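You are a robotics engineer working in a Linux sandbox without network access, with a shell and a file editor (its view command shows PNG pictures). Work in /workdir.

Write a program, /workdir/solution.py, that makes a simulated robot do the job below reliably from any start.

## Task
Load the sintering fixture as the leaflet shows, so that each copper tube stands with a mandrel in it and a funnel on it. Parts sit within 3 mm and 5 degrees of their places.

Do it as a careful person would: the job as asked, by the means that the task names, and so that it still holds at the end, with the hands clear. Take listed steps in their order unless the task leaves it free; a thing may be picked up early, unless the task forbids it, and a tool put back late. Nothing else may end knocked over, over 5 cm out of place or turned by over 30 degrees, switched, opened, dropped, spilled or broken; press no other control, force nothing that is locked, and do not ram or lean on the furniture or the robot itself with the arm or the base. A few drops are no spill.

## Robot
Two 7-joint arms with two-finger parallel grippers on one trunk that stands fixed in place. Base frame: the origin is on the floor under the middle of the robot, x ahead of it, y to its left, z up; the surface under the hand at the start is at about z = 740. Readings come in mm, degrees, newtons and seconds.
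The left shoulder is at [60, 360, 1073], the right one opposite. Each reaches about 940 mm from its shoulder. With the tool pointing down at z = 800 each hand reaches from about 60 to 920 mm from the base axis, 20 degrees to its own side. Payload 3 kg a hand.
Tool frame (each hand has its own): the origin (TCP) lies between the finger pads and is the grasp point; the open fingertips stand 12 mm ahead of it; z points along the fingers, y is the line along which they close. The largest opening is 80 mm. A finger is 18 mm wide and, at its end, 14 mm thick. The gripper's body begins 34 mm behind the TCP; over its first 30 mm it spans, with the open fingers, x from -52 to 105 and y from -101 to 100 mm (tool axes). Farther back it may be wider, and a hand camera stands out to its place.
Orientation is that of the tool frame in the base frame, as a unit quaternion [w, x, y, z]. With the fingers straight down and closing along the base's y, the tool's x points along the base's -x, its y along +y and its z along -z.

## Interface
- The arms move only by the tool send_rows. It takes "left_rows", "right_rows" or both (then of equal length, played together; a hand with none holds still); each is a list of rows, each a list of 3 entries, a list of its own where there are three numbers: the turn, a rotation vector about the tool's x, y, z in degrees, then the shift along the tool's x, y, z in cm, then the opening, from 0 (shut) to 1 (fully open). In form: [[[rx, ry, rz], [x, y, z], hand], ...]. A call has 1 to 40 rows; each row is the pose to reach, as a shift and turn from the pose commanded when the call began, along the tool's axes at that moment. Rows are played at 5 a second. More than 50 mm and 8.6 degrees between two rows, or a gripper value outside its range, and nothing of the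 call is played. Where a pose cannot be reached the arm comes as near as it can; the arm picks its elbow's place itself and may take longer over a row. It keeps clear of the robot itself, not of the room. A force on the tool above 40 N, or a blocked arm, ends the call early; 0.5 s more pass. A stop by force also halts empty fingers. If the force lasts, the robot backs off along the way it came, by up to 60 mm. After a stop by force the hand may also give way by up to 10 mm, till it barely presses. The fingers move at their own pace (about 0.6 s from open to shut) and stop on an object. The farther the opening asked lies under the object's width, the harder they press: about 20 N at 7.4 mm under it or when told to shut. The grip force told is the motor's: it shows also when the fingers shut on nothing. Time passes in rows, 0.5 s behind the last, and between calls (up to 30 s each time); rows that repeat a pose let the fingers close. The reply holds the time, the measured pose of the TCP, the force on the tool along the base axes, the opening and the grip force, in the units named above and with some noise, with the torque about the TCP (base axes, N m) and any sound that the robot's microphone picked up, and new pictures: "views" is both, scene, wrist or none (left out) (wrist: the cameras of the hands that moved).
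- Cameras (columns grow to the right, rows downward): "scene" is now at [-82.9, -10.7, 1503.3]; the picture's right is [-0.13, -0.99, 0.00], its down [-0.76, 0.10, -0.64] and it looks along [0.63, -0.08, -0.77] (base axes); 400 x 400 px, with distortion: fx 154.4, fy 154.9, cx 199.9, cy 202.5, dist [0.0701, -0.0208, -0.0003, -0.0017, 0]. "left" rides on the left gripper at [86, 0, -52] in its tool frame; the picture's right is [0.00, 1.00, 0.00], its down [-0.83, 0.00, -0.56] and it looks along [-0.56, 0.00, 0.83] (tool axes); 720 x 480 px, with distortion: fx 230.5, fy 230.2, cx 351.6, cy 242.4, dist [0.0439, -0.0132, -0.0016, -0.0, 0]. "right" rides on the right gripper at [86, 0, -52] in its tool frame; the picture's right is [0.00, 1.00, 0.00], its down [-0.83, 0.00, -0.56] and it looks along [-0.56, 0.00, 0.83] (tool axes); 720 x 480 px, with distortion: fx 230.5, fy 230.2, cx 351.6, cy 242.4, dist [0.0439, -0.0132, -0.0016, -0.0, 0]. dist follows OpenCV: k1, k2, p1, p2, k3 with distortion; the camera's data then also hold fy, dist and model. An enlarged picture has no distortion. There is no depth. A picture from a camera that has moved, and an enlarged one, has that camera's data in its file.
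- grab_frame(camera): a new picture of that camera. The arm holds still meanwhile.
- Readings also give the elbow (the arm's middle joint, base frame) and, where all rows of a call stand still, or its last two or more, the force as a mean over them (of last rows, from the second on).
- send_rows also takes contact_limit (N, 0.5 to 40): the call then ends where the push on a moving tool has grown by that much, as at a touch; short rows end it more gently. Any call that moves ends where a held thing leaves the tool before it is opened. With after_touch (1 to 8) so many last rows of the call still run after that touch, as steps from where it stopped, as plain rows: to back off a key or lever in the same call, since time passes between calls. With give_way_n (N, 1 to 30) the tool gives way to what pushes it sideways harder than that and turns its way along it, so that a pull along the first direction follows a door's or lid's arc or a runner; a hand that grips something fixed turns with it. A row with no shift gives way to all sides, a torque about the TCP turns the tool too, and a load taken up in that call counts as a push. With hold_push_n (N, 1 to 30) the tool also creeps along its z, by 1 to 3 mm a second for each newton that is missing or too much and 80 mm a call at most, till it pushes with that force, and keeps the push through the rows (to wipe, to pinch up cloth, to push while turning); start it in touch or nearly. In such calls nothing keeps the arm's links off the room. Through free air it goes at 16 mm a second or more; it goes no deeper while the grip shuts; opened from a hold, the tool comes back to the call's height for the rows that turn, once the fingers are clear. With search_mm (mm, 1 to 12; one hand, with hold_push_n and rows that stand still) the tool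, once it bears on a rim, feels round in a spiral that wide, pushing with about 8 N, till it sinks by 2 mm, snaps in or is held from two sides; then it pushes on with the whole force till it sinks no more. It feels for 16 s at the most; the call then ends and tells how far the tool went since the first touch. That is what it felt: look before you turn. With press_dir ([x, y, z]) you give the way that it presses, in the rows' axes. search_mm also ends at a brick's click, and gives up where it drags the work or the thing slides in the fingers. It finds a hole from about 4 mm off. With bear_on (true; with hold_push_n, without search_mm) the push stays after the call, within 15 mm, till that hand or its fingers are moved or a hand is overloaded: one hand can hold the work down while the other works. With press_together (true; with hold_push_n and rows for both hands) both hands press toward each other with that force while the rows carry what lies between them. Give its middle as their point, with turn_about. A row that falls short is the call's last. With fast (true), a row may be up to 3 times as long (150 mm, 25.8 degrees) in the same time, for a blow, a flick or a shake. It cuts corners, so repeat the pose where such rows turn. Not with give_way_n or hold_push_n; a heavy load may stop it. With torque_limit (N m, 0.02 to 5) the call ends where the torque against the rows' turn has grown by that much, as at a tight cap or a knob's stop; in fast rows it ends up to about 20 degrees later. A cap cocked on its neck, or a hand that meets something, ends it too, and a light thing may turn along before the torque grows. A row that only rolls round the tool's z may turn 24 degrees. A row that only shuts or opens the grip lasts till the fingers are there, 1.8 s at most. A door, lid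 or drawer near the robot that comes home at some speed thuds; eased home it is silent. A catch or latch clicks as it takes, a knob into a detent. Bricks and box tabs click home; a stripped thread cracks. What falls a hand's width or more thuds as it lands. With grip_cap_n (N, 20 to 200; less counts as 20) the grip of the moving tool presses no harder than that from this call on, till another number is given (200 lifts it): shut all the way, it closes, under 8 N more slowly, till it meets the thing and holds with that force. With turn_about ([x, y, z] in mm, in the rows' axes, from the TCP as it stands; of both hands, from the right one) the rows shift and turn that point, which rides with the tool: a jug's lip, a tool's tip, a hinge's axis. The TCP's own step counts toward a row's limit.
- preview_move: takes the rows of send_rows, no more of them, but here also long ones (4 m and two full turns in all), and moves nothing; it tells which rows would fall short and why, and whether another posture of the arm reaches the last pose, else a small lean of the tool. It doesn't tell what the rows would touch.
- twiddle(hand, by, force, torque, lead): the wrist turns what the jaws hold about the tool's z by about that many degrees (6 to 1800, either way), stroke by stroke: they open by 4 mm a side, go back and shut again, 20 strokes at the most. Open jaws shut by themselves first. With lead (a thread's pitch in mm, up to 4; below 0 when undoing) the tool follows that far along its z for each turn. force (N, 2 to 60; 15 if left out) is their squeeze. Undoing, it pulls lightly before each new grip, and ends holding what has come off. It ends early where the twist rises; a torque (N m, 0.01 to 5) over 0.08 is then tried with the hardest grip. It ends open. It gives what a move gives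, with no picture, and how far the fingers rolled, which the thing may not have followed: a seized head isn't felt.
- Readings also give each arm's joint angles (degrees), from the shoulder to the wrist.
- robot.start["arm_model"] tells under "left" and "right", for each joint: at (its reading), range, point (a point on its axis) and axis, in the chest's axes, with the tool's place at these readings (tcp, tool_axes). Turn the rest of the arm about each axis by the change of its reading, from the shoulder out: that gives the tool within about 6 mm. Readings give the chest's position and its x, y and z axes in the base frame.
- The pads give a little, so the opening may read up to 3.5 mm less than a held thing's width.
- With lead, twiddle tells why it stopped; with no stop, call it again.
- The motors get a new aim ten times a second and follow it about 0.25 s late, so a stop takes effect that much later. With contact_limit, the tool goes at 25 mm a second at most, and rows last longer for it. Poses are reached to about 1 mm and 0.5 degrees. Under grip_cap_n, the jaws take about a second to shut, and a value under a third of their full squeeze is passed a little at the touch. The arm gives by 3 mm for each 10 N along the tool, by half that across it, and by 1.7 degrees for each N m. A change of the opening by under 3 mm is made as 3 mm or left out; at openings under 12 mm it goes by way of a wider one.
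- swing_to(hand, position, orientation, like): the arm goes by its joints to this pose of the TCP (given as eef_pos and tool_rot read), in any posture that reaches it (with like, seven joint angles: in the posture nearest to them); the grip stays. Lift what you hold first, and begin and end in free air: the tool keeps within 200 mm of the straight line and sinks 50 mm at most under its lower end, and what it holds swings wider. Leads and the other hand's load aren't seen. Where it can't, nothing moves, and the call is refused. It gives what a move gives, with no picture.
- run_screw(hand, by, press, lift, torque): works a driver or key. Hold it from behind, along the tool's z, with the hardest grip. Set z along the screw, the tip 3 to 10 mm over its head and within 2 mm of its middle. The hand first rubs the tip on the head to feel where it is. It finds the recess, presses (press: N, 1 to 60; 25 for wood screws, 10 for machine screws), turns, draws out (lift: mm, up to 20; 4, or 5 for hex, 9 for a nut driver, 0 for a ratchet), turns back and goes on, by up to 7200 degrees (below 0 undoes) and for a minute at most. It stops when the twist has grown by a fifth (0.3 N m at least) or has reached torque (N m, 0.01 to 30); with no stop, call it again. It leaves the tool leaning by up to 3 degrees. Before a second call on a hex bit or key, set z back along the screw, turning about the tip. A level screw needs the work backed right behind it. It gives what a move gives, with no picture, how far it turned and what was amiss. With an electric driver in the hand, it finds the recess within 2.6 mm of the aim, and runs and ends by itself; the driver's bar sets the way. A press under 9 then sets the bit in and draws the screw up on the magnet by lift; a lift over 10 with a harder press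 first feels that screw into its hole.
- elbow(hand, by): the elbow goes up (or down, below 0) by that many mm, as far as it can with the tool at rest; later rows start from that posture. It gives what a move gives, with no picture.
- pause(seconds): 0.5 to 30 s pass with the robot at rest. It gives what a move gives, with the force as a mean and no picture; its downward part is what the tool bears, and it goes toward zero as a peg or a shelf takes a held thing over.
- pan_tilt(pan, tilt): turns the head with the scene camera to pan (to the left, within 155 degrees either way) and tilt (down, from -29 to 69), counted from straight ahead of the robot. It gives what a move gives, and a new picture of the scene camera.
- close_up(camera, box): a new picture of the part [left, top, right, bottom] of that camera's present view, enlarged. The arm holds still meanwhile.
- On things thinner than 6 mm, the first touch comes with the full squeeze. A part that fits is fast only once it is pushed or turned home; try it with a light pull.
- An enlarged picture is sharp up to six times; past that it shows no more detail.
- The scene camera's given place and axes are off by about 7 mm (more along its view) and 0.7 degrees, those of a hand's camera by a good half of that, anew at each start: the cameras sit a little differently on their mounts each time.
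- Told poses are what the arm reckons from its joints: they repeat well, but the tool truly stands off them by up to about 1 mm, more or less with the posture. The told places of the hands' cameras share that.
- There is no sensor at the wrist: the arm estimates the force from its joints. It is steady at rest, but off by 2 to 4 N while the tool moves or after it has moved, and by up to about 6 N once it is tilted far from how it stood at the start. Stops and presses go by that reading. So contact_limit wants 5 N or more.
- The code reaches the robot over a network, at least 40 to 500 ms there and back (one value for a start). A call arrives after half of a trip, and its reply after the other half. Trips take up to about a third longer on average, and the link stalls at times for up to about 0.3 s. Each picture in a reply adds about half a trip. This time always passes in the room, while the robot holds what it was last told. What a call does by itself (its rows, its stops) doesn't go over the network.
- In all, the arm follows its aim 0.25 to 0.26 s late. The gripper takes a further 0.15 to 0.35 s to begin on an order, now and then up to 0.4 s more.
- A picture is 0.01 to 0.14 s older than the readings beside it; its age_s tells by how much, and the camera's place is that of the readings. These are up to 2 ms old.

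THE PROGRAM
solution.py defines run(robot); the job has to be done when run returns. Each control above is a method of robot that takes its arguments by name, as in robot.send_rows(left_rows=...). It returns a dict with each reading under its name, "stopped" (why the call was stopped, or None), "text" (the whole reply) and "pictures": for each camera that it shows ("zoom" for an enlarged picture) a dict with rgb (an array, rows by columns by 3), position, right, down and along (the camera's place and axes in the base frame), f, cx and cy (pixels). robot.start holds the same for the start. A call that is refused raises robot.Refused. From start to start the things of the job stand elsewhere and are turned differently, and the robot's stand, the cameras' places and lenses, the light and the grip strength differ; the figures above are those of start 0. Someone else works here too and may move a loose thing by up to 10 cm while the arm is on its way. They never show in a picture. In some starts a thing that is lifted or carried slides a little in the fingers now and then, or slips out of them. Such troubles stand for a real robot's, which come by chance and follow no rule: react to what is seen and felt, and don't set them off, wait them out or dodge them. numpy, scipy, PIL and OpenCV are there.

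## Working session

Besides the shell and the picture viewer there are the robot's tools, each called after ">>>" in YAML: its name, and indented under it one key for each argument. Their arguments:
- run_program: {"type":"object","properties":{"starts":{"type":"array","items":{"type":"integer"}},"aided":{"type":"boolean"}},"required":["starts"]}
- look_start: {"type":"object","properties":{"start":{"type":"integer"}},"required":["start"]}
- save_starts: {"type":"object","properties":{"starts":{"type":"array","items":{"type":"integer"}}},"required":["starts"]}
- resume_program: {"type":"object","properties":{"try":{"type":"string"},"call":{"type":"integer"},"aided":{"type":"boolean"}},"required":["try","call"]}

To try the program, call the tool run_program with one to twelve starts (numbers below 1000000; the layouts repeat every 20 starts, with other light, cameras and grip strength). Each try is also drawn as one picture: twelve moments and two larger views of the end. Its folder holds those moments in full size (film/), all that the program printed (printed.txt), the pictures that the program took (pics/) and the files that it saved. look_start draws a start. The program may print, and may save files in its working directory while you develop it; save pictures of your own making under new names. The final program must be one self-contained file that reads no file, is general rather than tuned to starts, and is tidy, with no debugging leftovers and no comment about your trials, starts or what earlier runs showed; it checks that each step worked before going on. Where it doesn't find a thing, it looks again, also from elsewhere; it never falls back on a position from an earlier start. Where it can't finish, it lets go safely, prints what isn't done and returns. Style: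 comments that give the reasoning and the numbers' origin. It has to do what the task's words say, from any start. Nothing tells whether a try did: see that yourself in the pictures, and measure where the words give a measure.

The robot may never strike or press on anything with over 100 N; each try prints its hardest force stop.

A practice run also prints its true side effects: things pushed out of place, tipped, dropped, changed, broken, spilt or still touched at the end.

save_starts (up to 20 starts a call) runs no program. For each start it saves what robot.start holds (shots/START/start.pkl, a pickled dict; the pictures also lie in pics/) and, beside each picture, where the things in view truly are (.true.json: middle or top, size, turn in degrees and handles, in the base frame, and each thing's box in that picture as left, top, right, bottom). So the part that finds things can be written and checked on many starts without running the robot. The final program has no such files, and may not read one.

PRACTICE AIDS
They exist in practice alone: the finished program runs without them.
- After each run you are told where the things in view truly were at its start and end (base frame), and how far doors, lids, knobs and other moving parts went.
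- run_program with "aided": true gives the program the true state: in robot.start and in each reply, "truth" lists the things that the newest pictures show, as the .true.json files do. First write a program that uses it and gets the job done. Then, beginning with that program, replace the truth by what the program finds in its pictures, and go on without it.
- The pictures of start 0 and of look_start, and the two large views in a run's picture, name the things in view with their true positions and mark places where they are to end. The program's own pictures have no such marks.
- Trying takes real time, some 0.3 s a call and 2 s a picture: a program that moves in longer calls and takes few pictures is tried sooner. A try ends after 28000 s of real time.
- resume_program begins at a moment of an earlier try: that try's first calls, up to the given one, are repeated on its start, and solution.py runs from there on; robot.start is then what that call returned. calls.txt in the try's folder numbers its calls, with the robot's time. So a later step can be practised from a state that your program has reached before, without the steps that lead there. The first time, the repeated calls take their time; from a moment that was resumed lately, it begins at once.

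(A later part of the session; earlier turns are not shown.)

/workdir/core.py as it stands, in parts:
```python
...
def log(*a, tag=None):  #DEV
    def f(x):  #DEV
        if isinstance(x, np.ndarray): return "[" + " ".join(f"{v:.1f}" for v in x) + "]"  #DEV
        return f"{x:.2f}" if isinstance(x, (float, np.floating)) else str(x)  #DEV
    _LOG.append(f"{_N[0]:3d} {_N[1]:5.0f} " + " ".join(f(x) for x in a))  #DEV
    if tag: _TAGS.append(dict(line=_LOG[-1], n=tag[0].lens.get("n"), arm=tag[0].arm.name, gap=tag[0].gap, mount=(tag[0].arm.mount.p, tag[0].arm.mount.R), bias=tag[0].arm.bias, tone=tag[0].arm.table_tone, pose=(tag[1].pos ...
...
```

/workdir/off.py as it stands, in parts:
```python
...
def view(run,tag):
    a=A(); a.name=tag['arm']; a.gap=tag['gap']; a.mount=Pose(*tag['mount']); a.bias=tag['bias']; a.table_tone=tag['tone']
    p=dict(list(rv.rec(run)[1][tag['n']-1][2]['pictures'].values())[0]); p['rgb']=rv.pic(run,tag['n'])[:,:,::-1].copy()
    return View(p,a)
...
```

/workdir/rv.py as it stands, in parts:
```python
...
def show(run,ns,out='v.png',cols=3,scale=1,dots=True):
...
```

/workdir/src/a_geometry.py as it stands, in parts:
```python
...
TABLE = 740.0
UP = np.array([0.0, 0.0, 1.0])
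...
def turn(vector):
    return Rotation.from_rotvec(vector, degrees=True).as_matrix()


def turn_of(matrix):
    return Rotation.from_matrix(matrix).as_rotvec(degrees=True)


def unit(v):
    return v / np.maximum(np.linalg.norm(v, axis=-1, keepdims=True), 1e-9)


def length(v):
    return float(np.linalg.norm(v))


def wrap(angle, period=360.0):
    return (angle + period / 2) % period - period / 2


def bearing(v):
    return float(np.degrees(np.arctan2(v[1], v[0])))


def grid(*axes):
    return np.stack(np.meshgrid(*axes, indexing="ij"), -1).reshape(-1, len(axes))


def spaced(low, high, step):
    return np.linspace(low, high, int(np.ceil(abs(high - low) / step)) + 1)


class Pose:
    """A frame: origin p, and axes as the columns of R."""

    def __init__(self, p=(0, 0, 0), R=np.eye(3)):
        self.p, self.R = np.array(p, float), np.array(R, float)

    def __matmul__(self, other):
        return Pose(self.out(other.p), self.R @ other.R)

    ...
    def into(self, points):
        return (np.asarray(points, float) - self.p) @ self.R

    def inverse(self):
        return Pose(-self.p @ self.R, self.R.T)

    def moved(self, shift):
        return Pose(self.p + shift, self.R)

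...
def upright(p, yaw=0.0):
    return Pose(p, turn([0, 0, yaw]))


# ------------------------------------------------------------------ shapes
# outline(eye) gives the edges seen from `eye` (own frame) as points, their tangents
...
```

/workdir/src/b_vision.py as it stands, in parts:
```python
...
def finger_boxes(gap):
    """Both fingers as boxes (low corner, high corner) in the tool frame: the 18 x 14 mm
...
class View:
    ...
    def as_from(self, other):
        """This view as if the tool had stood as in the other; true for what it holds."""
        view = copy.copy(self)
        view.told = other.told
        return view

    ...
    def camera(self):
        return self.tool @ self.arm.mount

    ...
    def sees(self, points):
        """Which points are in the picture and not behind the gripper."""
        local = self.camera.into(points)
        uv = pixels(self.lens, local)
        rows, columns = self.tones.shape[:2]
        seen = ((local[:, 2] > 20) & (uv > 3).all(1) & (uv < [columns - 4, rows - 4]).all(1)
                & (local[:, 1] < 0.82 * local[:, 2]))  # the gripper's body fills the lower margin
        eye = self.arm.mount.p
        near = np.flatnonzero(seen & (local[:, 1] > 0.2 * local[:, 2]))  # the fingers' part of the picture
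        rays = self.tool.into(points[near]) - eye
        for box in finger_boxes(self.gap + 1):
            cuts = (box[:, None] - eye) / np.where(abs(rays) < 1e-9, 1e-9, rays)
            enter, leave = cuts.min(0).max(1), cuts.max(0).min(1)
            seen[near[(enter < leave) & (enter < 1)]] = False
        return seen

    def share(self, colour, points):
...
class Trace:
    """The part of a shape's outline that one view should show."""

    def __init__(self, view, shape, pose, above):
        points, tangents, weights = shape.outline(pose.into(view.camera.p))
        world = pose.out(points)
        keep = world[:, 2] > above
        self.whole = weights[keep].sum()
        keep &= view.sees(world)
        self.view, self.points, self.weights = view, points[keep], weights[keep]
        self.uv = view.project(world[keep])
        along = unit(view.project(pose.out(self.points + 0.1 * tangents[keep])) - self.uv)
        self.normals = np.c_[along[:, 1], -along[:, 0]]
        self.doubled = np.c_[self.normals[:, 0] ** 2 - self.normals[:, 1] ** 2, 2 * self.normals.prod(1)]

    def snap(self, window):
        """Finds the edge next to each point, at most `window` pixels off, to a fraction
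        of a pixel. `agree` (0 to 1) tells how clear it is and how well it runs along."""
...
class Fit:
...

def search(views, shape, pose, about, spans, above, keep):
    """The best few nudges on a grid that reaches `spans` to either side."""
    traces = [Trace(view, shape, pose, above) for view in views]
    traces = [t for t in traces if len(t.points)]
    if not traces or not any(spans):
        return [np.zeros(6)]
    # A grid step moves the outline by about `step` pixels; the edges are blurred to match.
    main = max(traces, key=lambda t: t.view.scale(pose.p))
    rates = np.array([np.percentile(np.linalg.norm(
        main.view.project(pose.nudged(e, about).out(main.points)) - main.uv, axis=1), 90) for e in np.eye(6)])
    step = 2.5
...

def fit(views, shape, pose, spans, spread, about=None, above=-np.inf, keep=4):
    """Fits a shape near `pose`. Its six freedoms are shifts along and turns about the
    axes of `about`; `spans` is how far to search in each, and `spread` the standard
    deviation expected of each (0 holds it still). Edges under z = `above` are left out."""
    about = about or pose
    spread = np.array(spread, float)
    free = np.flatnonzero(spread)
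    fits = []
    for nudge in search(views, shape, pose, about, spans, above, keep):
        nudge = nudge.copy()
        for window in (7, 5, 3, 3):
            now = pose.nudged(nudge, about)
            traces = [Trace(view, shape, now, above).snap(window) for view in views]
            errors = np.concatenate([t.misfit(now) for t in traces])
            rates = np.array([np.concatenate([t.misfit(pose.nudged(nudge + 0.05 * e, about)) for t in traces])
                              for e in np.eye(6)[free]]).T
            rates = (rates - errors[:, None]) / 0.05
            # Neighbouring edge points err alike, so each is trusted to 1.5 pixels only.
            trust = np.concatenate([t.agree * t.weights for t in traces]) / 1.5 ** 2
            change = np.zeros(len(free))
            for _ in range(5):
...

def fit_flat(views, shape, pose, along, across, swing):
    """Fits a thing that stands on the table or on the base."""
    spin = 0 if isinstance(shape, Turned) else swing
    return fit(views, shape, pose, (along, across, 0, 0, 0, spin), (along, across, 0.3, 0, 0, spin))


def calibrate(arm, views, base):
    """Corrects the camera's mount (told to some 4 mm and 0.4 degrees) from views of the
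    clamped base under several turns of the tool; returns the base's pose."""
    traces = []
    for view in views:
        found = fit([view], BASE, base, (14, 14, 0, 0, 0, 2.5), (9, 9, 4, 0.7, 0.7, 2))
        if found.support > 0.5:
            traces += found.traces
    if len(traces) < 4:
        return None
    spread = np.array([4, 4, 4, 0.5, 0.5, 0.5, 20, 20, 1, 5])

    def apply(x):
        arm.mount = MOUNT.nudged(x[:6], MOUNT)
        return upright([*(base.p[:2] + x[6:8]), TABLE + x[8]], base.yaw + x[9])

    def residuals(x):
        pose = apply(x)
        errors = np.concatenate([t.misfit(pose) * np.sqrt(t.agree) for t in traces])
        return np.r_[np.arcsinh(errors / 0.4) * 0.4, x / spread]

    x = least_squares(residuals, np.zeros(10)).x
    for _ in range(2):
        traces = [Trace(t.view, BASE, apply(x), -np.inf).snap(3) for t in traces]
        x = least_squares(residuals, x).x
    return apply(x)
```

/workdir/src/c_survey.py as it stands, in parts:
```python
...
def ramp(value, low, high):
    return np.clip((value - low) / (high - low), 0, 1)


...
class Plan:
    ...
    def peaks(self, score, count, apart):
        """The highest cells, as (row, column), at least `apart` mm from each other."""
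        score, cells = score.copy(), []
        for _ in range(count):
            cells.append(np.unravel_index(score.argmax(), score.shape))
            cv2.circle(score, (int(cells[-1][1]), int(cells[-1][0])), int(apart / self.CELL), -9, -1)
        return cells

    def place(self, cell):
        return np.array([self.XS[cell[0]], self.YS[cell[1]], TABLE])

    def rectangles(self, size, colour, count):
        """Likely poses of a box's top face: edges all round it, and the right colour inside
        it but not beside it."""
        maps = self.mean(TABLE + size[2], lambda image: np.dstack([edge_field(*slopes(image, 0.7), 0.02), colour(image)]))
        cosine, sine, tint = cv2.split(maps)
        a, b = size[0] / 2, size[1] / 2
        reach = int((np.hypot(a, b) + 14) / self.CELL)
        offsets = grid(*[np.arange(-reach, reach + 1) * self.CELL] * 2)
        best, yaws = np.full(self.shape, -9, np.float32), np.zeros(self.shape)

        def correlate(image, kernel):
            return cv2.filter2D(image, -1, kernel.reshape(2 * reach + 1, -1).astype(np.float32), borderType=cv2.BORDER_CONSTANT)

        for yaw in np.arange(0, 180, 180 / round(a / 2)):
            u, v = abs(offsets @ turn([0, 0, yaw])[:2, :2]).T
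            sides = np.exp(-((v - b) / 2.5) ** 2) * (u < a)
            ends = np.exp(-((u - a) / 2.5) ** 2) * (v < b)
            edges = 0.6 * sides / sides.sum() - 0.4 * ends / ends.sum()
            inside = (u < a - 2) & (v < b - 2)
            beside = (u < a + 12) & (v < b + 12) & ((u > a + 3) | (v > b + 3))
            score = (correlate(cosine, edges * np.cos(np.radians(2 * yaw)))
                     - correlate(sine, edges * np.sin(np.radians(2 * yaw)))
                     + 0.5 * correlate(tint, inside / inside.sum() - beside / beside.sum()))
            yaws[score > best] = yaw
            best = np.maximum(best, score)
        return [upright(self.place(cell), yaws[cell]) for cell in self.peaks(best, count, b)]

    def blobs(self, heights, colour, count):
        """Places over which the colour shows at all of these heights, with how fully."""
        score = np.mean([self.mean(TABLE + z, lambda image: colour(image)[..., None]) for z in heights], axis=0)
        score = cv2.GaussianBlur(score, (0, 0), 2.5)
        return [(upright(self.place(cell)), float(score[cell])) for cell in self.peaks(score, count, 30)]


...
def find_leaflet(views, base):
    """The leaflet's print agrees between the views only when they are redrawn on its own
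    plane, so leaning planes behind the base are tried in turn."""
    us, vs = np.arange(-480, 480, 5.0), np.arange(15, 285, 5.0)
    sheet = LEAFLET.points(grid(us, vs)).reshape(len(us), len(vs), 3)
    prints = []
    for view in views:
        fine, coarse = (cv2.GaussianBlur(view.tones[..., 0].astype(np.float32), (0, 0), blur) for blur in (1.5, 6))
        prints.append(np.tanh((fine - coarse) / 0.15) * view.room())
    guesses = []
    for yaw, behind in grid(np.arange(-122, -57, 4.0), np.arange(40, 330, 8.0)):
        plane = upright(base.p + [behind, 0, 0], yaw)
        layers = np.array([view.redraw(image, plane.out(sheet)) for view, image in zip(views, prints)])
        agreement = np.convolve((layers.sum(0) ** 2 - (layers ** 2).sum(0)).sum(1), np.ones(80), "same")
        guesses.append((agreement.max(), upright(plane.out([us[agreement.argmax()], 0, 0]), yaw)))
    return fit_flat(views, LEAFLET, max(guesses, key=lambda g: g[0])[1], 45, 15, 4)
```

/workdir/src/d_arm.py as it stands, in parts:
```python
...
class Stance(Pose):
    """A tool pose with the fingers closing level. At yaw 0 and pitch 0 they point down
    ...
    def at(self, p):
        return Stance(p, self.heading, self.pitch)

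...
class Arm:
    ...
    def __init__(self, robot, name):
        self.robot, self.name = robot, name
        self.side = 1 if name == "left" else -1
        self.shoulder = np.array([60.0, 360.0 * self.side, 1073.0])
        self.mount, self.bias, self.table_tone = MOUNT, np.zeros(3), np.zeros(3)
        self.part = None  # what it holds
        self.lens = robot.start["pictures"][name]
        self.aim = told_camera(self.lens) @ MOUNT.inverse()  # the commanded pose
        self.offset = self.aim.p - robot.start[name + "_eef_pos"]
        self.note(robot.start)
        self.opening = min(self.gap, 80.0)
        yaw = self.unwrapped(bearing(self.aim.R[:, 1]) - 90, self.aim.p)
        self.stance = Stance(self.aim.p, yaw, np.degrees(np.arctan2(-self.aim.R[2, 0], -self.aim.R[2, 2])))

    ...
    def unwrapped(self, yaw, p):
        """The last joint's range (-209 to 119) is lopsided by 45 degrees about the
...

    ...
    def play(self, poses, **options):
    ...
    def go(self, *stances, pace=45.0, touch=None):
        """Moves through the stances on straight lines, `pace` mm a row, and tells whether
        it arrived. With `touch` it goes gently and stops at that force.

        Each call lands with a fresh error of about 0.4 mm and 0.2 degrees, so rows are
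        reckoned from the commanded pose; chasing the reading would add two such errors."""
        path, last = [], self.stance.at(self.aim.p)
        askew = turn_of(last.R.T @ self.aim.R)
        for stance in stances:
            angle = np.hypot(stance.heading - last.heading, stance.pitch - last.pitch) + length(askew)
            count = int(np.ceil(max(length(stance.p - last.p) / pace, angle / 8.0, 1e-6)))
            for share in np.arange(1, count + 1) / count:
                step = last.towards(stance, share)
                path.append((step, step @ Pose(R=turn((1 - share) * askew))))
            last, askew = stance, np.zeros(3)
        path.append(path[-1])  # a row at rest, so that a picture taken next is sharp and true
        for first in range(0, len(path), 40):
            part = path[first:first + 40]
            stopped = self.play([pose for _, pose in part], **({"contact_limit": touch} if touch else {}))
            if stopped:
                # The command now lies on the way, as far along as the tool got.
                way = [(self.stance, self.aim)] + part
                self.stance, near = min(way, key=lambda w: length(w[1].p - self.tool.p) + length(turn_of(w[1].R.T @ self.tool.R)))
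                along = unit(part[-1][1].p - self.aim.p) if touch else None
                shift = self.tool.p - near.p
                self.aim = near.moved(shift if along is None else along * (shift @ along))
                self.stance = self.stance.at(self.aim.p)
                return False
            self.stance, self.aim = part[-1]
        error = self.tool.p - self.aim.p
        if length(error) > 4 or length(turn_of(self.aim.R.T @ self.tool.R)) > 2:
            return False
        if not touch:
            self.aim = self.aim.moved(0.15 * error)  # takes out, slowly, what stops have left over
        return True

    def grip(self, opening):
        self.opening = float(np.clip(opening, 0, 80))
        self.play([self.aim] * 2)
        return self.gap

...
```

```bash
cd /workdir && cp -r src src_v1 && python - <<'E'
s=open('src/a_geometry.py').read()
a=s.index("# ------------------------------------------------------------------ shapes")
s=s[:a]+'''def pierced(box, eye, points):
    """Which points have the box (low corner, high corner) between them and the eye."""
    rays = points - eye
    cuts = (box[:, None] - eye) / np.where(abs(rays) < 1e-9, 1e-9, rays)
    enter, leave = cuts.min(0).max(1), cuts.max(0).min(1)
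    return (enter < leave) & (enter < 1) & (leave > 0)


# ------------------------------------------------------------------ shapes
# In a shape's own frame, outline(eye) gives the edges seen from `eye` as points, their
# tangents and their weights, and hides(eye, points) tells which points it covers.
# `skin` is a cloud of surface points for clearance checks.

class Block:
    """A box with a row of holes, given as (x, radius); they show at the foot of a chamfer."""

    CHAMFER = 1.7

    def __init__(self, size, holes=()):
        self.size, self.holes = np.array(size, float), holes
        a, b, self.height = self.size / [2, 2, 1]
        self.box = np.array([(-a, -b, 0), (a, b, self.height)])
        cloud = grid(spaced(-a, a, 7), spaced(-b, b, 7), spaced(0, self.height, 8))
        self.skin = cloud[(abs(cloud[:, 0]) == a) | (abs(cloud[:, 1]) == b) | (cloud[:, 2] == self.height)]

    def outline(self, eye):
        half, points, tangents = self.size / 2, [], []
        for across, sign in itertools.product((0, 1), (-1, 1)):
            along = np.eye(3)[1 - across]
            run = spaced(2 - half[1 - across], half[1 - across] - 2, 3 if across else 2)
            foot = run[:, None] * along + sign * half[across] * np.eye(3)[across]
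            # A side that is seen clearly adds its lower edge, thinly: shadow blurs it.
            edges = [foot + self.height * UP]
            if sign * eye[across] - half[across] > 0.15 * eye[2]:
                edges.append(foot[::3])
            points += edges
            tangents += [np.tile(along, (len(edge), 1)) for edge in edges]
        for x, radius in self.holes:
            points.append(radius * circle(16) + [x, 0, self.height - self.CHAMFER])
            tangents.append(np.cross(UP, circle(16)))
        points = np.vstack(points)
        return points, np.vstack(tangents), np.ones(len(points))

    def hides(self, eye, points):
        return pierced(self.box + [[0.6], [-0.6]], eye, points)


class Turned:
    """A solid of revolution; the profile (z, radius) runs up its outside."""

    def __init__(self, profile, mouth=None):
        self.outside = np.array(profile, float)
        self.height, self.radius = self.outside[-1, 0], self.outside[:, 1].max()
        top = [(self.height, 0)] if mouth is None else [(self.height, mouth), (self.height - 1, mouth)]
        self.profile = np.vstack([(0, 0), self.outside, top])
        self.skin = np.vstack([self.radius_at(z) * circle(int(self.radius) + 5) + z * UP
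                               for z in spaced(0, self.height, 5)])

    def radius_at(self, z):
        return np.interp(z, *self.outside.T, left=0, right=0)

    def contains(self, points):
        return np.hypot(points[..., 0], points[..., 1]) < self.radius_at(points[..., 2]) - 0.25

    def outline(self, eye):
        """Only its ends and steps tell how far the part is along its axis, so the edges
        near them weigh five times as much as the middle of a long flank."""
        far, towards = max(np.hypot(eye[0], eye[1]), 1e-6), np.arctan2(eye[1], eye[0])
        steps = np.diff(self.profile, axis=0)
        normals = unit(np.c_[-steps[:, 1], steps[:, 0]])
        rows = []
        # Flanks: the two lines on each cone along which the sight grazes it.
        for (z0, r0), (dz, dr) in zip(self.profile, steps):
            cosine = (r0 + dr / dz * (eye[2] - z0)) / far if dz > 2 else 1
            if abs(cosine) < 1:
                up = spaced(0.7, dz - 0.7, 2)[:, None]
                weights = 0.4 + 1.6 * np.exp(-(np.minimum(up, dz - up) / 10) ** 2)
                for angle in towards + np.arccos(cosine) * np.array([-1, 1]):
                    out = np.array([np.cos(angle), np.sin(angle), 0])
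                    run = dr / dz * out + UP
                    rows.append(np.hstack([r0 * out + z0 * UP + up * run, 0 * up + unit(run), weights]))
        # Rims: where a face in sight meets one out of sight, or makes a sharp corner.
        # A rim seen edge-on would count twice on one line, so its weight is halved.
        for k in range(1, len(steps)):
            z, r = self.profile[k]
            out = circle(int(24 + 2 * r))
            facing = [n[0] * (eye[2] - z) + n[1] * (out @ eye - r) > 0 for n in normals[k - 1:k + 1]]
            sharp = normals[k - 1] @ normals[k] < 0.6
            keep = (facing[0] != facing[1]) | (sharp & facing[0] & facing[1])
            weight = min(2, 0.8 + r / 4) * (min(1, 0.5 + abs(eye[2] - z) / far) if keep.all() else 1)
            rows.append(np.c_[r * out + z * UP, np.cross(UP, out), np.full(len(out), weight)][keep])
        rows = np.vstack(rows)
        sight = rows[:, None, :3] + unit(eye - rows[:, :3])[:, None] * np.arange(1.5, 70, 1.5)[:, None]
        rows = rows[~self.contains(sight).any(1)]
        return rows[:, :3], rows[:, 3:6], rows[:, 6]

    def hides(self, eye, points):
        """Each line of sight is tried where it passes nearest to the axis."""
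        rays = unit(eye - points) + 1e-9
        nearest = -(points * rays)[:, :2].sum(1) / (rays[:, :2] ** 2).sum(1)
        ends = np.sort(([0.1, self.height - 0.1] - points[:, 2:]) / rays[:, 2:], axis=1)
        along = np.maximum(np.clip(nearest, *ends.T)[:, None] + [-8, -3, 0, 3, 8], 0)
        return self.contains(points[:, None] + rays[:, None] * along[..., None]).any(1)

    def lying(self, point, pointing):
        """Its pose at rest on its side, the middle over the point and the top pointing
        that way. It tilts to where its middle comes lowest."""
        z, r = self.outside.T
        tilts = np.radians(np.arange(-12, 12.5, 0.5))
        heights = (np.outer(np.cos(tilts), r) - np.outer(np.sin(tilts), z - self.height / 2)).max(1)
        R = turn([0, 0, pointing]) @ turn([0, 90 - np.degrees(tilts[heights.argmin()]), 0])
        return Pose(point + heights.min() * UP - R[:, 2] * self.height / 2, R)


class Group:
    """Shapes that stand together, each as (shape, pose)."""

    def __init__(self, members):
        self.members = members

    def outline(self, eye):
        rows = []
        for k, (shape, pose) in enumerate(self.members):
            points, tangents, weights = shape.outline(pose.into(eye))
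            row = np.c_[pose.out(points), tangents @ pose.R.T, weights]
            rows.append(row[~Group(self.members[:k] + self.members[k + 1:]).hides(eye, row[:, :3])])
        rows = np.vstack(rows)
        return rows[:, :3], rows[:, 3:6], rows[:, 6]

    def hides(self, eye, points):
        hidden = np.zeros(len(points), bool)
        for shape, pose in self.members:
            hidden |= shape.hides(pose.into(eye), pose.into(points))
        return hidden


class Leaflet:
    """An A3 sheet that stands on its long edge and leans back along y by 28 degrees."""

    WIDTH, SLOPE = 420, 298
    PLANE = Pose(R=turn([90 - 28, 0, 0]))

    def __init__(self):
        # The skin is a little larger and 5 mm nearer, for the error in finding it.
        self.skin = self.points(grid(spaced(-220, 220, 10), spaced(0, self.SLOPE + 10, 10))) - [0, 5, 0]

    def points(self, uv):
        return uv @ self.PLANE.R[:, :2].T

    def outline(self, eye):
        sides = grid([-self.WIDTH / 2, self.WIDTH / 2], spaced(5, self.SLOPE - 5, 5))
        top = grid(spaced(5 - self.WIDTH / 2, self.WIDTH / 2 - 5, 5), [self.SLOPE])
        tangents = np.vstack([0 * sides + [0, 1], 0 * top + [1, 0]])
        return self.points(np.vstack([sides, top])), self.points(tangents), np.ones(len(tangents))

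    def hides(self, eye, points):
        box = np.array([(-self.WIDTH / 2, 0, -2), (self.WIDTH / 2, self.SLOPE, -1)])
        return pierced(box, self.PLANE.into(eye), self.PLANE.into(points))


def middle(shape, pose):
    return pose.out(shape.height / 2 * UP)


def course(shape, pose):
    """Which way a thing points on the table; None for a round one that stands."""
    if isinstance(shape, Turned):
        return bearing(pose.R[:, 2]) if 20 < pose.tilt < 160 else None
    return pose.yaw


# Sizes of the kit, measured from enlarged side and top views of each piece.
POST_X, TUBE_X = (-95.0, 95.0), (-48.0, 0.0, 48.0)
BASE = Block((236, 70, 28), [(x, 5.15) for x in POST_X] + [(x, 6.2) for x in TUBE_X])
BAR = Block((220, 36, 12), [(x, 4.6) for x in POST_X] + [(x, 6.7) for x in TUBE_X])
CLAMP = Block((26, 22, 40))
SHORT_STAND, LONG_STAND = Block((88, 56, 30)), Block((132, 56, 30))
POST = Turned([(0, 4), (1, 5), (18, 5), (18, 9), (63, 9), (63, 4), (77, 4), (81, 2)])
TUBE = Turned([(0, 4.2), (8, 6), (110, 6)], mouth=4.8)
MANDREL = Turned([(0, 1.9), (4, 3.5), (131, 3.5), (135, 1.9)])
FUNNEL = Turned([(0, 12), (34, 12), (40.5, 17), (50, 17)], mouth=14.5)
LEAFLET = Leaflet()
ALONE = Group([])
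'''
s=s.replace('''class Pose:''','''def circle(count):
    angles = np.linspace(0, 2 * np.pi, count, endpoint=False)
    return np.c_[np.cos(angles), np.sin(angles), 0 * angles]


class Pose:''')
open('src/a_geometry.py','w').write(s)

s=open('src/b_vision.py').read()
s=s.replace('''        eye = self.arm.mount.p
        near = np.flatnonzero(seen & (local[:, 1] > 0.2 * local[:, 2]))  # the fingers' part of the picture
        rays = self.tool.into(points[near]) - eye
        for box in finger_boxes(self.gap + 1):
            cuts = (box[:, None] - eye) / np.where(abs(rays) < 1e-9, 1e-9, rays)
            enter, leave = cuts.min(0).max(1), cuts.max(0).min(1)
            seen[near[(enter < leave) & (enter < 1)]] = False
        return seen
''','''        low = np.flatnonzero(seen & (local[:, 1] > 0.2 * local[:, 2]))  # the fingers' part of the picture
        for box in finger_boxes(self.gap + 1):
            seen[low] &= ~pierced(box, self.arm.mount.p, self.tool.into(points[low]))
        return seen
''')
s=s.replace('''    """The part of a shape's outline that one view should show."""

    def __init__(self, view, shape, pose, above):
        points, tangents, weights = shape.outline(pose.into(view.camera.p))
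        world = pose.out(points)
        keep = world[:, 2] > above
        self.whole = weights[keep].sum()
        keep &= view.sees(world)
''','''    """The part of a shape's outline that one view should show, among other things."""

    def __init__(self, view, shape, pose, among):
        points, tangents, weights = shape.outline(pose.into(view.camera.p))
        world = pose.out(points)
        keep = view.sees(world) & ~among.hides(view.camera.p, world)
        self.whole = weights.sum()
''')
s=s.replace("def search(views, shape, pose, about, spans, above, keep):","def search(views, shape, pose, about, spans, among, keep):")
s=s.replace("Trace(view, shape, pose, above)","Trace(view, shape, pose, among)").replace("Trace(view, shape, now, above)","Trace(view, shape, now, among)")
s=s.replace("about=None, above=-np.inf, keep=4):","about=None, among=ALONE, keep=4):").replace("about, spans, above, keep):","about, spans, among, keep):")
s=s.replace(" Edges under z = `above` are left out.","")
s=s.replace("Trace(t.view, BASE, apply(x), -np.inf)","Trace(t.view, BASE, apply(x), ALONE)")
a=s.index("def fit_flat"); b=s.index("def calibrate")
s=s[:a]+'''def fit_resting(views, shape, pose, along, across, swing, among=ALONE):
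    """Fits a thing that rests on the table. A round part on its side may be propped up."""
    pointing = course(shape, pose)
    if pointing is None:
        return fit(views, shape, pose, (along, across, 0, 0, 0, 0), (along, across, 0.3, 0, 0, 0), among=among)
    spans = along, across, 0, 0, 0, swing
    if isinstance(shape, Turned):
        return fit(views, shape, pose, spans, (along, across, 1, 0, 2, swing), upright(middle(shape, pose), pointing), among)
    return fit(views, shape, pose, spans, (along, across, 0.3, 0, 0, swing), among=among)


def fit_seated(views, shape, pose, among):
    """Fits a part that should stand in a hole, where it has a little play."""
    return fit(views, shape, pose, (0,) * 6, (0.7, 0.7, 0.7, 1, 1, 0), among=among)


def fit_held(views, shape, grip, swing):
    """A held part's pose in the tool, and the fit. The views were taken a little apart, so
    what lies behind the part can't pass for its ends in all of them. It may have slid down
    by as much as the pads are long, or swung on them; that has to fit clearly better."""
    tool = views[-1].tool
    views = [view.as_from(views[-1]) for view in views]
    about = upright(tool.p, bearing(tool.R[:, 1]) - 90)
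    firm = fit(views, shape, tool @ grip, (0,) * 6, (0.7, 0.6, 0.7, 0.3, 0.6, 0.3), about)
    slid = fit(views, shape, tool @ grip, (2, 0, 26, 0, swing, 0), (1.5, 1, 14, 0.3, swing / 2, 0.3), about, keep=6)
    found = slid if slid.merit > firm.merit + 0.03 else firm
    log("  hand", "SLID" if found is slid else "", about.into(firm.pose.p) - about.into((tool @ grip).p), firm.support, about.into(slid.pose.p) - about.into((tool @ grip).p), slid.support, tag=(views[-1], found))  #DEV
    return tool.inverse() @ found.pose, found


'''+s[b:]
open('src/b_vision.py','w').write(s)

s=open('src/c_survey.py').read()
s=s.replace("self.peaks(best, count, b)]","self.peaks(best, count, max(b, a / 4))]")
s=s.replace("return fit_flat(views, LEAFLET, max(guesses, key=lambda g: g[0])[1], 45, 15, 4)","return fit_resting(views, LEAFLET, max(guesses, key=lambda g: g[0])[1], 150, 12, 3)")
s=s.replace('''        """Places over which the colour shows at all of these heights, with how fully."""''','''        """Places over which the colour shows at all of these heights."""''')
s=s.replace("return [(upright(self.place(cell)), float(score[cell])) for cell in self.peaks(score, count, 30)]","return [self.place(cell) for cell in self.peaks(score, count, 30) if score[cell] > 0.55]")
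open('src/c_survey.py','w').write(s)

s=open('src/d_arm.py').read()
a=s.index("        Each call lands with"); b=s.index("    def grip(")
s=s[:a]+'''        Each call lands with a fresh error of about 0.4 mm and 0.2 degrees, so rows are
        reckoned from the commanded pose; chasing the reading would add two such errors."""
        path, last = [], self.stance.at(self.aim.p)
        askew = turn_of(last.R.T @ self.aim.R)
        for stance in stances:
            angle = np.hypot(stance.heading - last.heading, stance.pitch - last.pitch) + length(askew)
            count = int(np.ceil(max(length(stance.p - last.p) / pace, angle / 8.0, 1e-6)))
            for share in np.arange(1, count + 1) / count:
                step = last.towards(stance, share)
                path.append((step, step @ Pose(R=turn((1 - share) * askew))))
            last, askew = stance, np.zeros(3)
        path.append(path[-1])  # a row at rest, so that a picture taken next is sharp and true
        for first in range(0, len(path), 40):
            part = path[first:first + 40]
            if self.play([pose for _, pose in part], **({"contact_limit": touch} if touch else {})):
                # The command is now the measured pose; after a touch it stays on the line.
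                way = [(self.stance, self.aim)] + part
                self.stance, near = min(way, key=lambda w: length(w[1].p - self.tool.p) + length(turn_of(w[1].R.T @ self.tool.R)))
                along, shift = unit(part[-1][1].p - self.aim.p), self.tool.p - near.p
                self.aim = Pose(near.p + (along * (shift @ along) if touch else shift), self.tool.R)
                self.stance = self.stance.at(self.aim.p)
                return False
            self.stance, self.aim = part[-1]
        # The reckoned command is drawn to the readings: slowly within their scatter, at
        # once beyond it.
        error, twist = self.tool.p - self.aim.p, turn_of(self.aim.R.T @ self.tool.R)
        self.aim = Pose(self.aim.p + error * (0.2 + 0.8 * ramp(length(error), 1, 3)),
                        self.aim.R @ turn(twist * (0.15 + 0.85 * ramp(length(twist), 0.4, 1.2))))
        if length(error) > 2: log("DRIFT", self.name, error, twist)  #DEV
        return True

'''+s[b:]
s=s.replace('''        self.part = None  # what it holds
''','''        self.part = None  # what it holds
        self.failed = []  # stances in which a pick or a placing came to nothing
''')
open('src/d_arm.py','w').write(s)
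E
cat > src/e_plan.py <<'E'

# ------------------------------------------------------------------ the kit and the room round it

class Kind:
    """One kind of part. It is gripped `hold` above its underside, where it is `width` wide.
    Its seats lie at `xs` along the base; going down, its underside meets the fixture at
    the height `entry` and comes to rest at `rest`. Some kinds wait in a stand, in holes
    44 mm apart whose floor is `floor` above the table."""

    def __init__(self, name, shape, colour, width, hold, xs, entry, rest, stand=None, floor=0):
        self.name, self.shape, self.colour, self.width, self.hold = name, shape, colour, width, hold
        self.xs, self.entry, self.rest, self.stand = xs, entry, rest, stand
        self.holes = [Pose((44 * (k - (len(xs) - 1) / 2), 0, floor)) for k in range(len(xs))]
        self.opening = width + 14  # 7 mm of play for each finger
        self.rise = max(shape.height + 20, 75)  # the lift that takes it over its like


# In the leaflet's order. Each part is held as high as the pads allow, so that the fingers
# stay above its neighbours; the bar so low that the fingertips just miss the table.
KIT = POSTS, BARS, TUBES, MANDRELS, FUNNELS = (
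    Kind("post", POST, colourless, 18, 57, POST_X, 28, 10, SHORT_STAND, 12),
    Kind("guide bar", BAR, black, 36, 13.5, (0.0,), 91, 73),
    Kind("tube", TUBE, copper, 12, 97, TUBE_X, 85, 8, LONG_STAND, 6),
    Kind("mandrel", MANDREL, colourless, 7, 120, TUBE_X, 118, 16.5, LONG_STAND, 6),
    Kind("funnel", FUNNEL, blue, 34, 46, TUBE_X, 151.5, 85))

# The hand above its fingers, as boxes in the tool frame, measured with the other hand's
# camera: the body in three steps, the box on one side, the camera on the other, the
# camera's stalk, and the wrist.
BODY = np.array([((-23, -94, -44), (23, 94, -34)), ((-23, -102, -60), (23, 102, -44)),
                 ((-33, -105, -150), (33, 105, -60)), ((-53, -20, -90), (-22, 20, -44)),
                 ((70, -20, -86), (108, 20, -44)), ((30, -12, -105), (80, 12, -56)),
                 ((-65, -65, -270), (65, 65, -110))], float)


class Thing:
    """Something in the room; its pose is None while it isn't known."""

    def __init__(self, shape, pose=None):
        self.shape, self.pose = shape, pose

    @property
    def skin(self):
        return self.pose.out(self.shape.skin)


class Part(Thing):
    def __init__(self, kind, pose, hole=None, seat=None):
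        super().__init__(kind.shape, pose)
        self.kind = kind
        self.hole = hole  # its pose in its stand, while it waits there
        self.seat = seat  # its place along the base, once it sits there
        self.grip = None  # its pose in the tool's frame, while it is held


def distance(boxes, points):
    """The least distance of the points from the boxes."""
    if not len(points):
        return np.inf
    outside = np.maximum(np.maximum(boxes[:, :1] - points, points - boxes[:, 1:]), 0)
    return float(np.sqrt((outside ** 2).sum(-1).min()))


def near(cloud, p, radius):
    return cloud[np.hypot(*(cloud[:, :2] - p[:2]).T) < radius]


def clearance(stance, gap, cloud):
    """How far the hand is from the cloud and the table. The fingertips may come to 1 mm
    from the table, whose height is known well."""
    fingers = finger_boxes(gap)
    down = -stance.R[2]
    tips, body = (stance.p[2] - TABLE - (boxes * down).max(1).sum(1).max() for boxes in (fingers, BODY))
    return min(distance(np.vstack([fingers, BODY]), stance.into(cloud)), body, np.inf if tips > 1 else 0)


def effort(arm, stance, gap, cloud, rise):
    """The cost of working in a stance, and `rise` above it; infinite if it is out of
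    reach or too tight. What has failed once is next tried from another side."""
    strain = max(arm.strain(stance), arm.strain(stance.moved(rise * UP)))
    if strain > 0.9:
        return np.inf
    room = clearance(stance, gap, cloud)
    if room < 3:
        return np.inf
    askance = abs(stance.heading - bearing(stance.p - arm.shoulder))
    failures = sum(length(s.p - stance.p) < 25 and abs(s.heading - stance.heading) < 25 for s in arm.failed)
    return 3 * max(strain + 0.3, 0) ** 2 + 3 * max(1 - room / 16, 0) ** 2 + abs(stance.pitch) / 24 + askance / 300 + failures


def squared(grip):
    """A part's pose in the tool once the pads have centred it and squared it up."""
    axis = unit(grip.R[:, 2] * [1, 0, 1])
    return Pose(grip.p * [1, 0, 1], np.column_stack([np.cross([0, 1, 0], axis), [0, 1, 0], axis]))


class Way:
    """A way to pick a part up, and what it costs."""

    def __init__(self, cost=np.inf, arm=None, part=None, stance=None, opening=0.0):
        self.cost, self.arm, self.part, self.stance, self.opening = cost, arm, part, stance, opening

    def __lt__(self, other):
        return self.cost < other.cost


def headings(shape, pose):
    """The headings at which the fingers close across a part."""
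    pointing = course(shape, pose)
    return np.arange(0, 360, 15) if pointing is None else pointing + np.array([0, 180])


def grips(arm, part, pitch):
    """Ways to grip the part at this pitch. Beside a tall neighbour the bar may be taken
    off its middle, or with wide fingers from aside: closing slides it over."""
    shifts = grid([0, -18, 18, -32, 32], [0, -10, 10, -18, 18]) if part.kind is BARS else [(0, 0)]
    # Leaning dips a corner of the 18 mm wide fingertip.
    lowest = TABLE + 1.2 + 12 * np.cos(np.radians(pitch)) + 9 * abs(np.sin(np.radians(pitch)))
    for (along, aside), heading in itertools.product(shifts, headings(part.shape, part.pose)):
        point = part.pose.out([along, aside, part.kind.hold])
        point[2] = max(point[2], lowest)
        yield Way((along / 22) ** 2 + abs(aside) / 12, arm, part, Stance(point, arm.unwrapped(heading, point), pitch),
                  part.kind.opening + 1.65 * abs(aside))


def placing_stance(part, grip, goal, heading):
    """The stance near that heading which brings the part, held so, to the goal."""
    held, wanted = (bearing(-axis[[2, 0]]) for axis in (grip.R[:, 2], goal.R[:, 2] @ Stance(goal.p, heading).R))
    stance = Stance(goal.p, heading, wrap(held - wanted))
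    if part.kind is BARS:
        stance = Stance(goal.p, heading + wrap(goal.yaw - (stance @ grip).yaw, 180), stance.pitch)
    return stance.moved(-stance.R @ grip.p)


def best_placing(arm, part, grip, goal, cloud, heading):
    """The cheapest way to set the part down, coming from that heading: (cost, stance).
    Leaning far from the camera's side would put the fingers before the camera's view of it."""
    stances = [placing_stance(part, grip, goal, arm.unwrapped(h, goal.p)) for h in headings(part.shape, goal)]
    cloud = near(cloud, goal.p, 300)
    return min(((effort(arm, s, part.kind.opening, cloud, part.kind.rise) + abs(s.heading - heading) / 400
                 if -40 < s.pitch < 70 else np.inf, s) for s in stances), key=lambda option: option[0])


def best_way(arms, part, goal, cloud):
    """The cheapest way to bring a part to a goal in one grip. A part that lies is stood up
    by leaning the hand one way to take it and the other way to set it down."""
    best, around = Way(), near(cloud, part.pose.p, 330)
    for pitch, arm in itertools.product((0, 12, -12, 24, -24, 36, -36, 48, -48), arms):
        if abs(pitch) / 24 > best.cost:
            continue
        ways = list(grips(arm, part, pitch))
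        for way in ways:
            way.cost += effort(arm, way.stance, way.opening, around, part.kind.rise)
        for way in sorted(ways)[:1 if course(part.shape, part.pose) is None else 3]:
            if way < best:
                grip = squared(way.stance.inverse() @ part.pose)
                way.cost += best_placing(arm, part, grip, goal, cloud, way.stance.heading)[0]
                best = min(best, way)
    return best
E
```

```text
(no output)
```

```bash
cd /workdir && wc -l src/*.py && grep -n "^def \|^class " src/a_geometry.py src/b_vision.py src/e_plan.py | cut -c1-110 && sed -n 75,125p src/d_arm.py
```

```text
  285 src/a_geometry.py
  307 src/b_vision.py
  123 src/c_survey.py
  138 src/d_arm.py
  159 src/e_plan.py
  409 src/f_job.py
   24 src/z_dev.py
 1445 total
src/a_geometry.py:28:def turn(vector):
src/a_geometry.py:32:def turn_of(matrix):
src/a_geometry.py:36:def unit(v):
src/a_geometry.py:40:def length(v):
src/a_geometry.py:44:def wrap(angle, period=360.0):
src/a_geometry.py:48:def bearing(v):
src/a_geometry.py:52:def grid(*axes):
src/a_geometry.py:56:def spaced(low, high, step):
src/a_geometry.py:60:def circle(count):
src/a_geometry.py:65:class Pose:
src/a_geometry.py:99:def upright(p, yaw=0.0):
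src/a_geometry.py:103:def pierced(box, eye, points):
src/a_geometry.py:116:class Block:
src/a_geometry.py:150:class Turned:
src/a_geometry.py:217:class Group:
src/a_geometry.py:239:class Leaflet:
src/a_geometry.py:263:def middle(shape, pose):
src/a_geometry.py:267:def course(shape, pose):
src/b_vision.py:10:def finger_boxes(gap):
src/b_vision.py:20:def told_camera(picture):
src/b_vision.py:25:def pixels(lens, local):
src/b_vision.py:38:def tones(rgb):
src/b_vision.py:45:def slopes(image, blur):
src/b_vision.py:50:def edge_field(du, dv, floor):
src/b_vision.py:58:def sample(image, uv):
src/b_vision.py:67:class View:
src/b_vision.py:138:class Trace:
src/b_vision.py:173:class Fit:
src/b_vision.py:185:def search(views, shape, pose, about, spans, among, keep):
src/b_vision.py:220:def fit(views, shape, pose, spans, spread, about=None, among=ALONE, keep=4):
src/b_vision.py:251:def fit_resting(views, shape, pose, along, across, swing, among=ALONE):
src/b_vision.py:262:def fit_seated(views, shape, pose, among):
src/b_vision.py:267:def fit_held(views, shape, grip, swing):
src/b_vision.py:281:def calibrate(arm, views, base):
src/e_plan.py:4:class Kind:
src/e_plan.py:36:class Thing:
src/e_plan.py:47:class Part(Thing):
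src/e_plan.py:56:def distance(boxes, points):
src/e_plan.py:64:def near(cloud, p, radius):
src/e_plan.py:68:def clearance(stance, gap, cloud):
src/e_plan.py:77:def effort(arm, stance, gap, cloud, rise):
src/e_plan.py:91:def squared(grip):
src/e_plan.py:97:class Way:
src/e_plan.py:107:def headings(shape, pose):
src/e_plan.py:113:def grips(arm, part, pitch):
src/e_plan.py:126:def placing_stance(part, grip, goal, heading):
src/e_plan.py:135:def best_placing(arm, part, grip, goal, cloud, heading):
src/e_plan.py:144:def best_way(arms, part, goal, cloud):
        return reply["stopped"]

    def go(self, *stances, pace=45.0, touch=None):
        """Moves through the stances on straight lines, `pace` mm a row, and tells whether
        it arrived. With `touch` it goes gently and stops at that force.

        Each call lands with a fresh error of about 0.4 mm and 0.2 degrees, so rows are
        reckoned from the commanded pose; chasing the reading would add two such errors."""
        path, last = [], self.stance.at(self.aim.p)
        askew = turn_of(last.R.T @ self.aim.R)
        for stance in stances:
            angle = np.hypot(stance.heading - last.heading, stance.pitch - last.pitch) + length(askew)
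            count = int(np.ceil(max(length(stance.p - last.p) / pace, angle / 8.0, 1e-6)))
            for share in np.arange(1, count + 1) / count:
                step = last.towards(stance, share)
                path.append((step, step @ Pose(R=turn((1 - share) * askew))))
            last, askew = stance, np.zeros(3)
        path.append(path[-1])  # a row at rest, so that a picture taken next is sharp and true
        for first in range(0, len(path), 40):
            part = path[first:first + 40]
            if self.play([pose for _, pose in part], **({"contact_limit": touch} if touch else {})):
                # The command is now the measured pose; after a touch it stays on the line.
                way = [(self.stance, self.aim)] + part
                self.stance, near = min(way, key=lambda w: length(w[1].p - self.tool.p) + length(turn_of(w[1].R.T @ self.tool.R)))
                along, shift = unit(part[-1][1].p - self.aim.p), self.tool.p - near.p
                self.aim = Pose(near.p + (along * (shift @ along) if touch else shift), self.tool.R)
                self.stance = self.stance.at(self.aim.p)
                return False
            self.stance, self.aim = part[-1]
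        # The reckoned command is drawn to the readings: slowly within their scatter, at
        # once beyond it.
        error, twist = self.tool.p - self.aim.p, turn_of(self.aim.R.T @ self.tool.R)
        self.aim = Pose(self.aim.p + error * (0.2 + 0.8 * ramp(length(error), 1, 3)),
                        self.aim.R @ turn(twist * (0.15 + 0.85 * ramp(length(twist), 0.4, 1.2))))
        if length(error) > 2: log("DRIFT", self.name, error, twist)  #DEV
        return True

    def grip(self, opening):
        self.opening = float(np.clip(opening, 0, 80))
        self.play([self.aim] * 2)
        return self.gap

    def holds(self):
        """The pads give, so the gap may read up to 3.5 mm under the part's width."""
        return self.part is not None and -3.6 < self.gap - self.part.kind.width < 2

    def look(self, points=None, most=4.0):
        """A picture: the whole frame, or enlarged (`most` times at most) round the points."""
        if points is None:
            picture = self.robot.grab_frame(camera=self.name)["pictures"][self.name]
        else:
```

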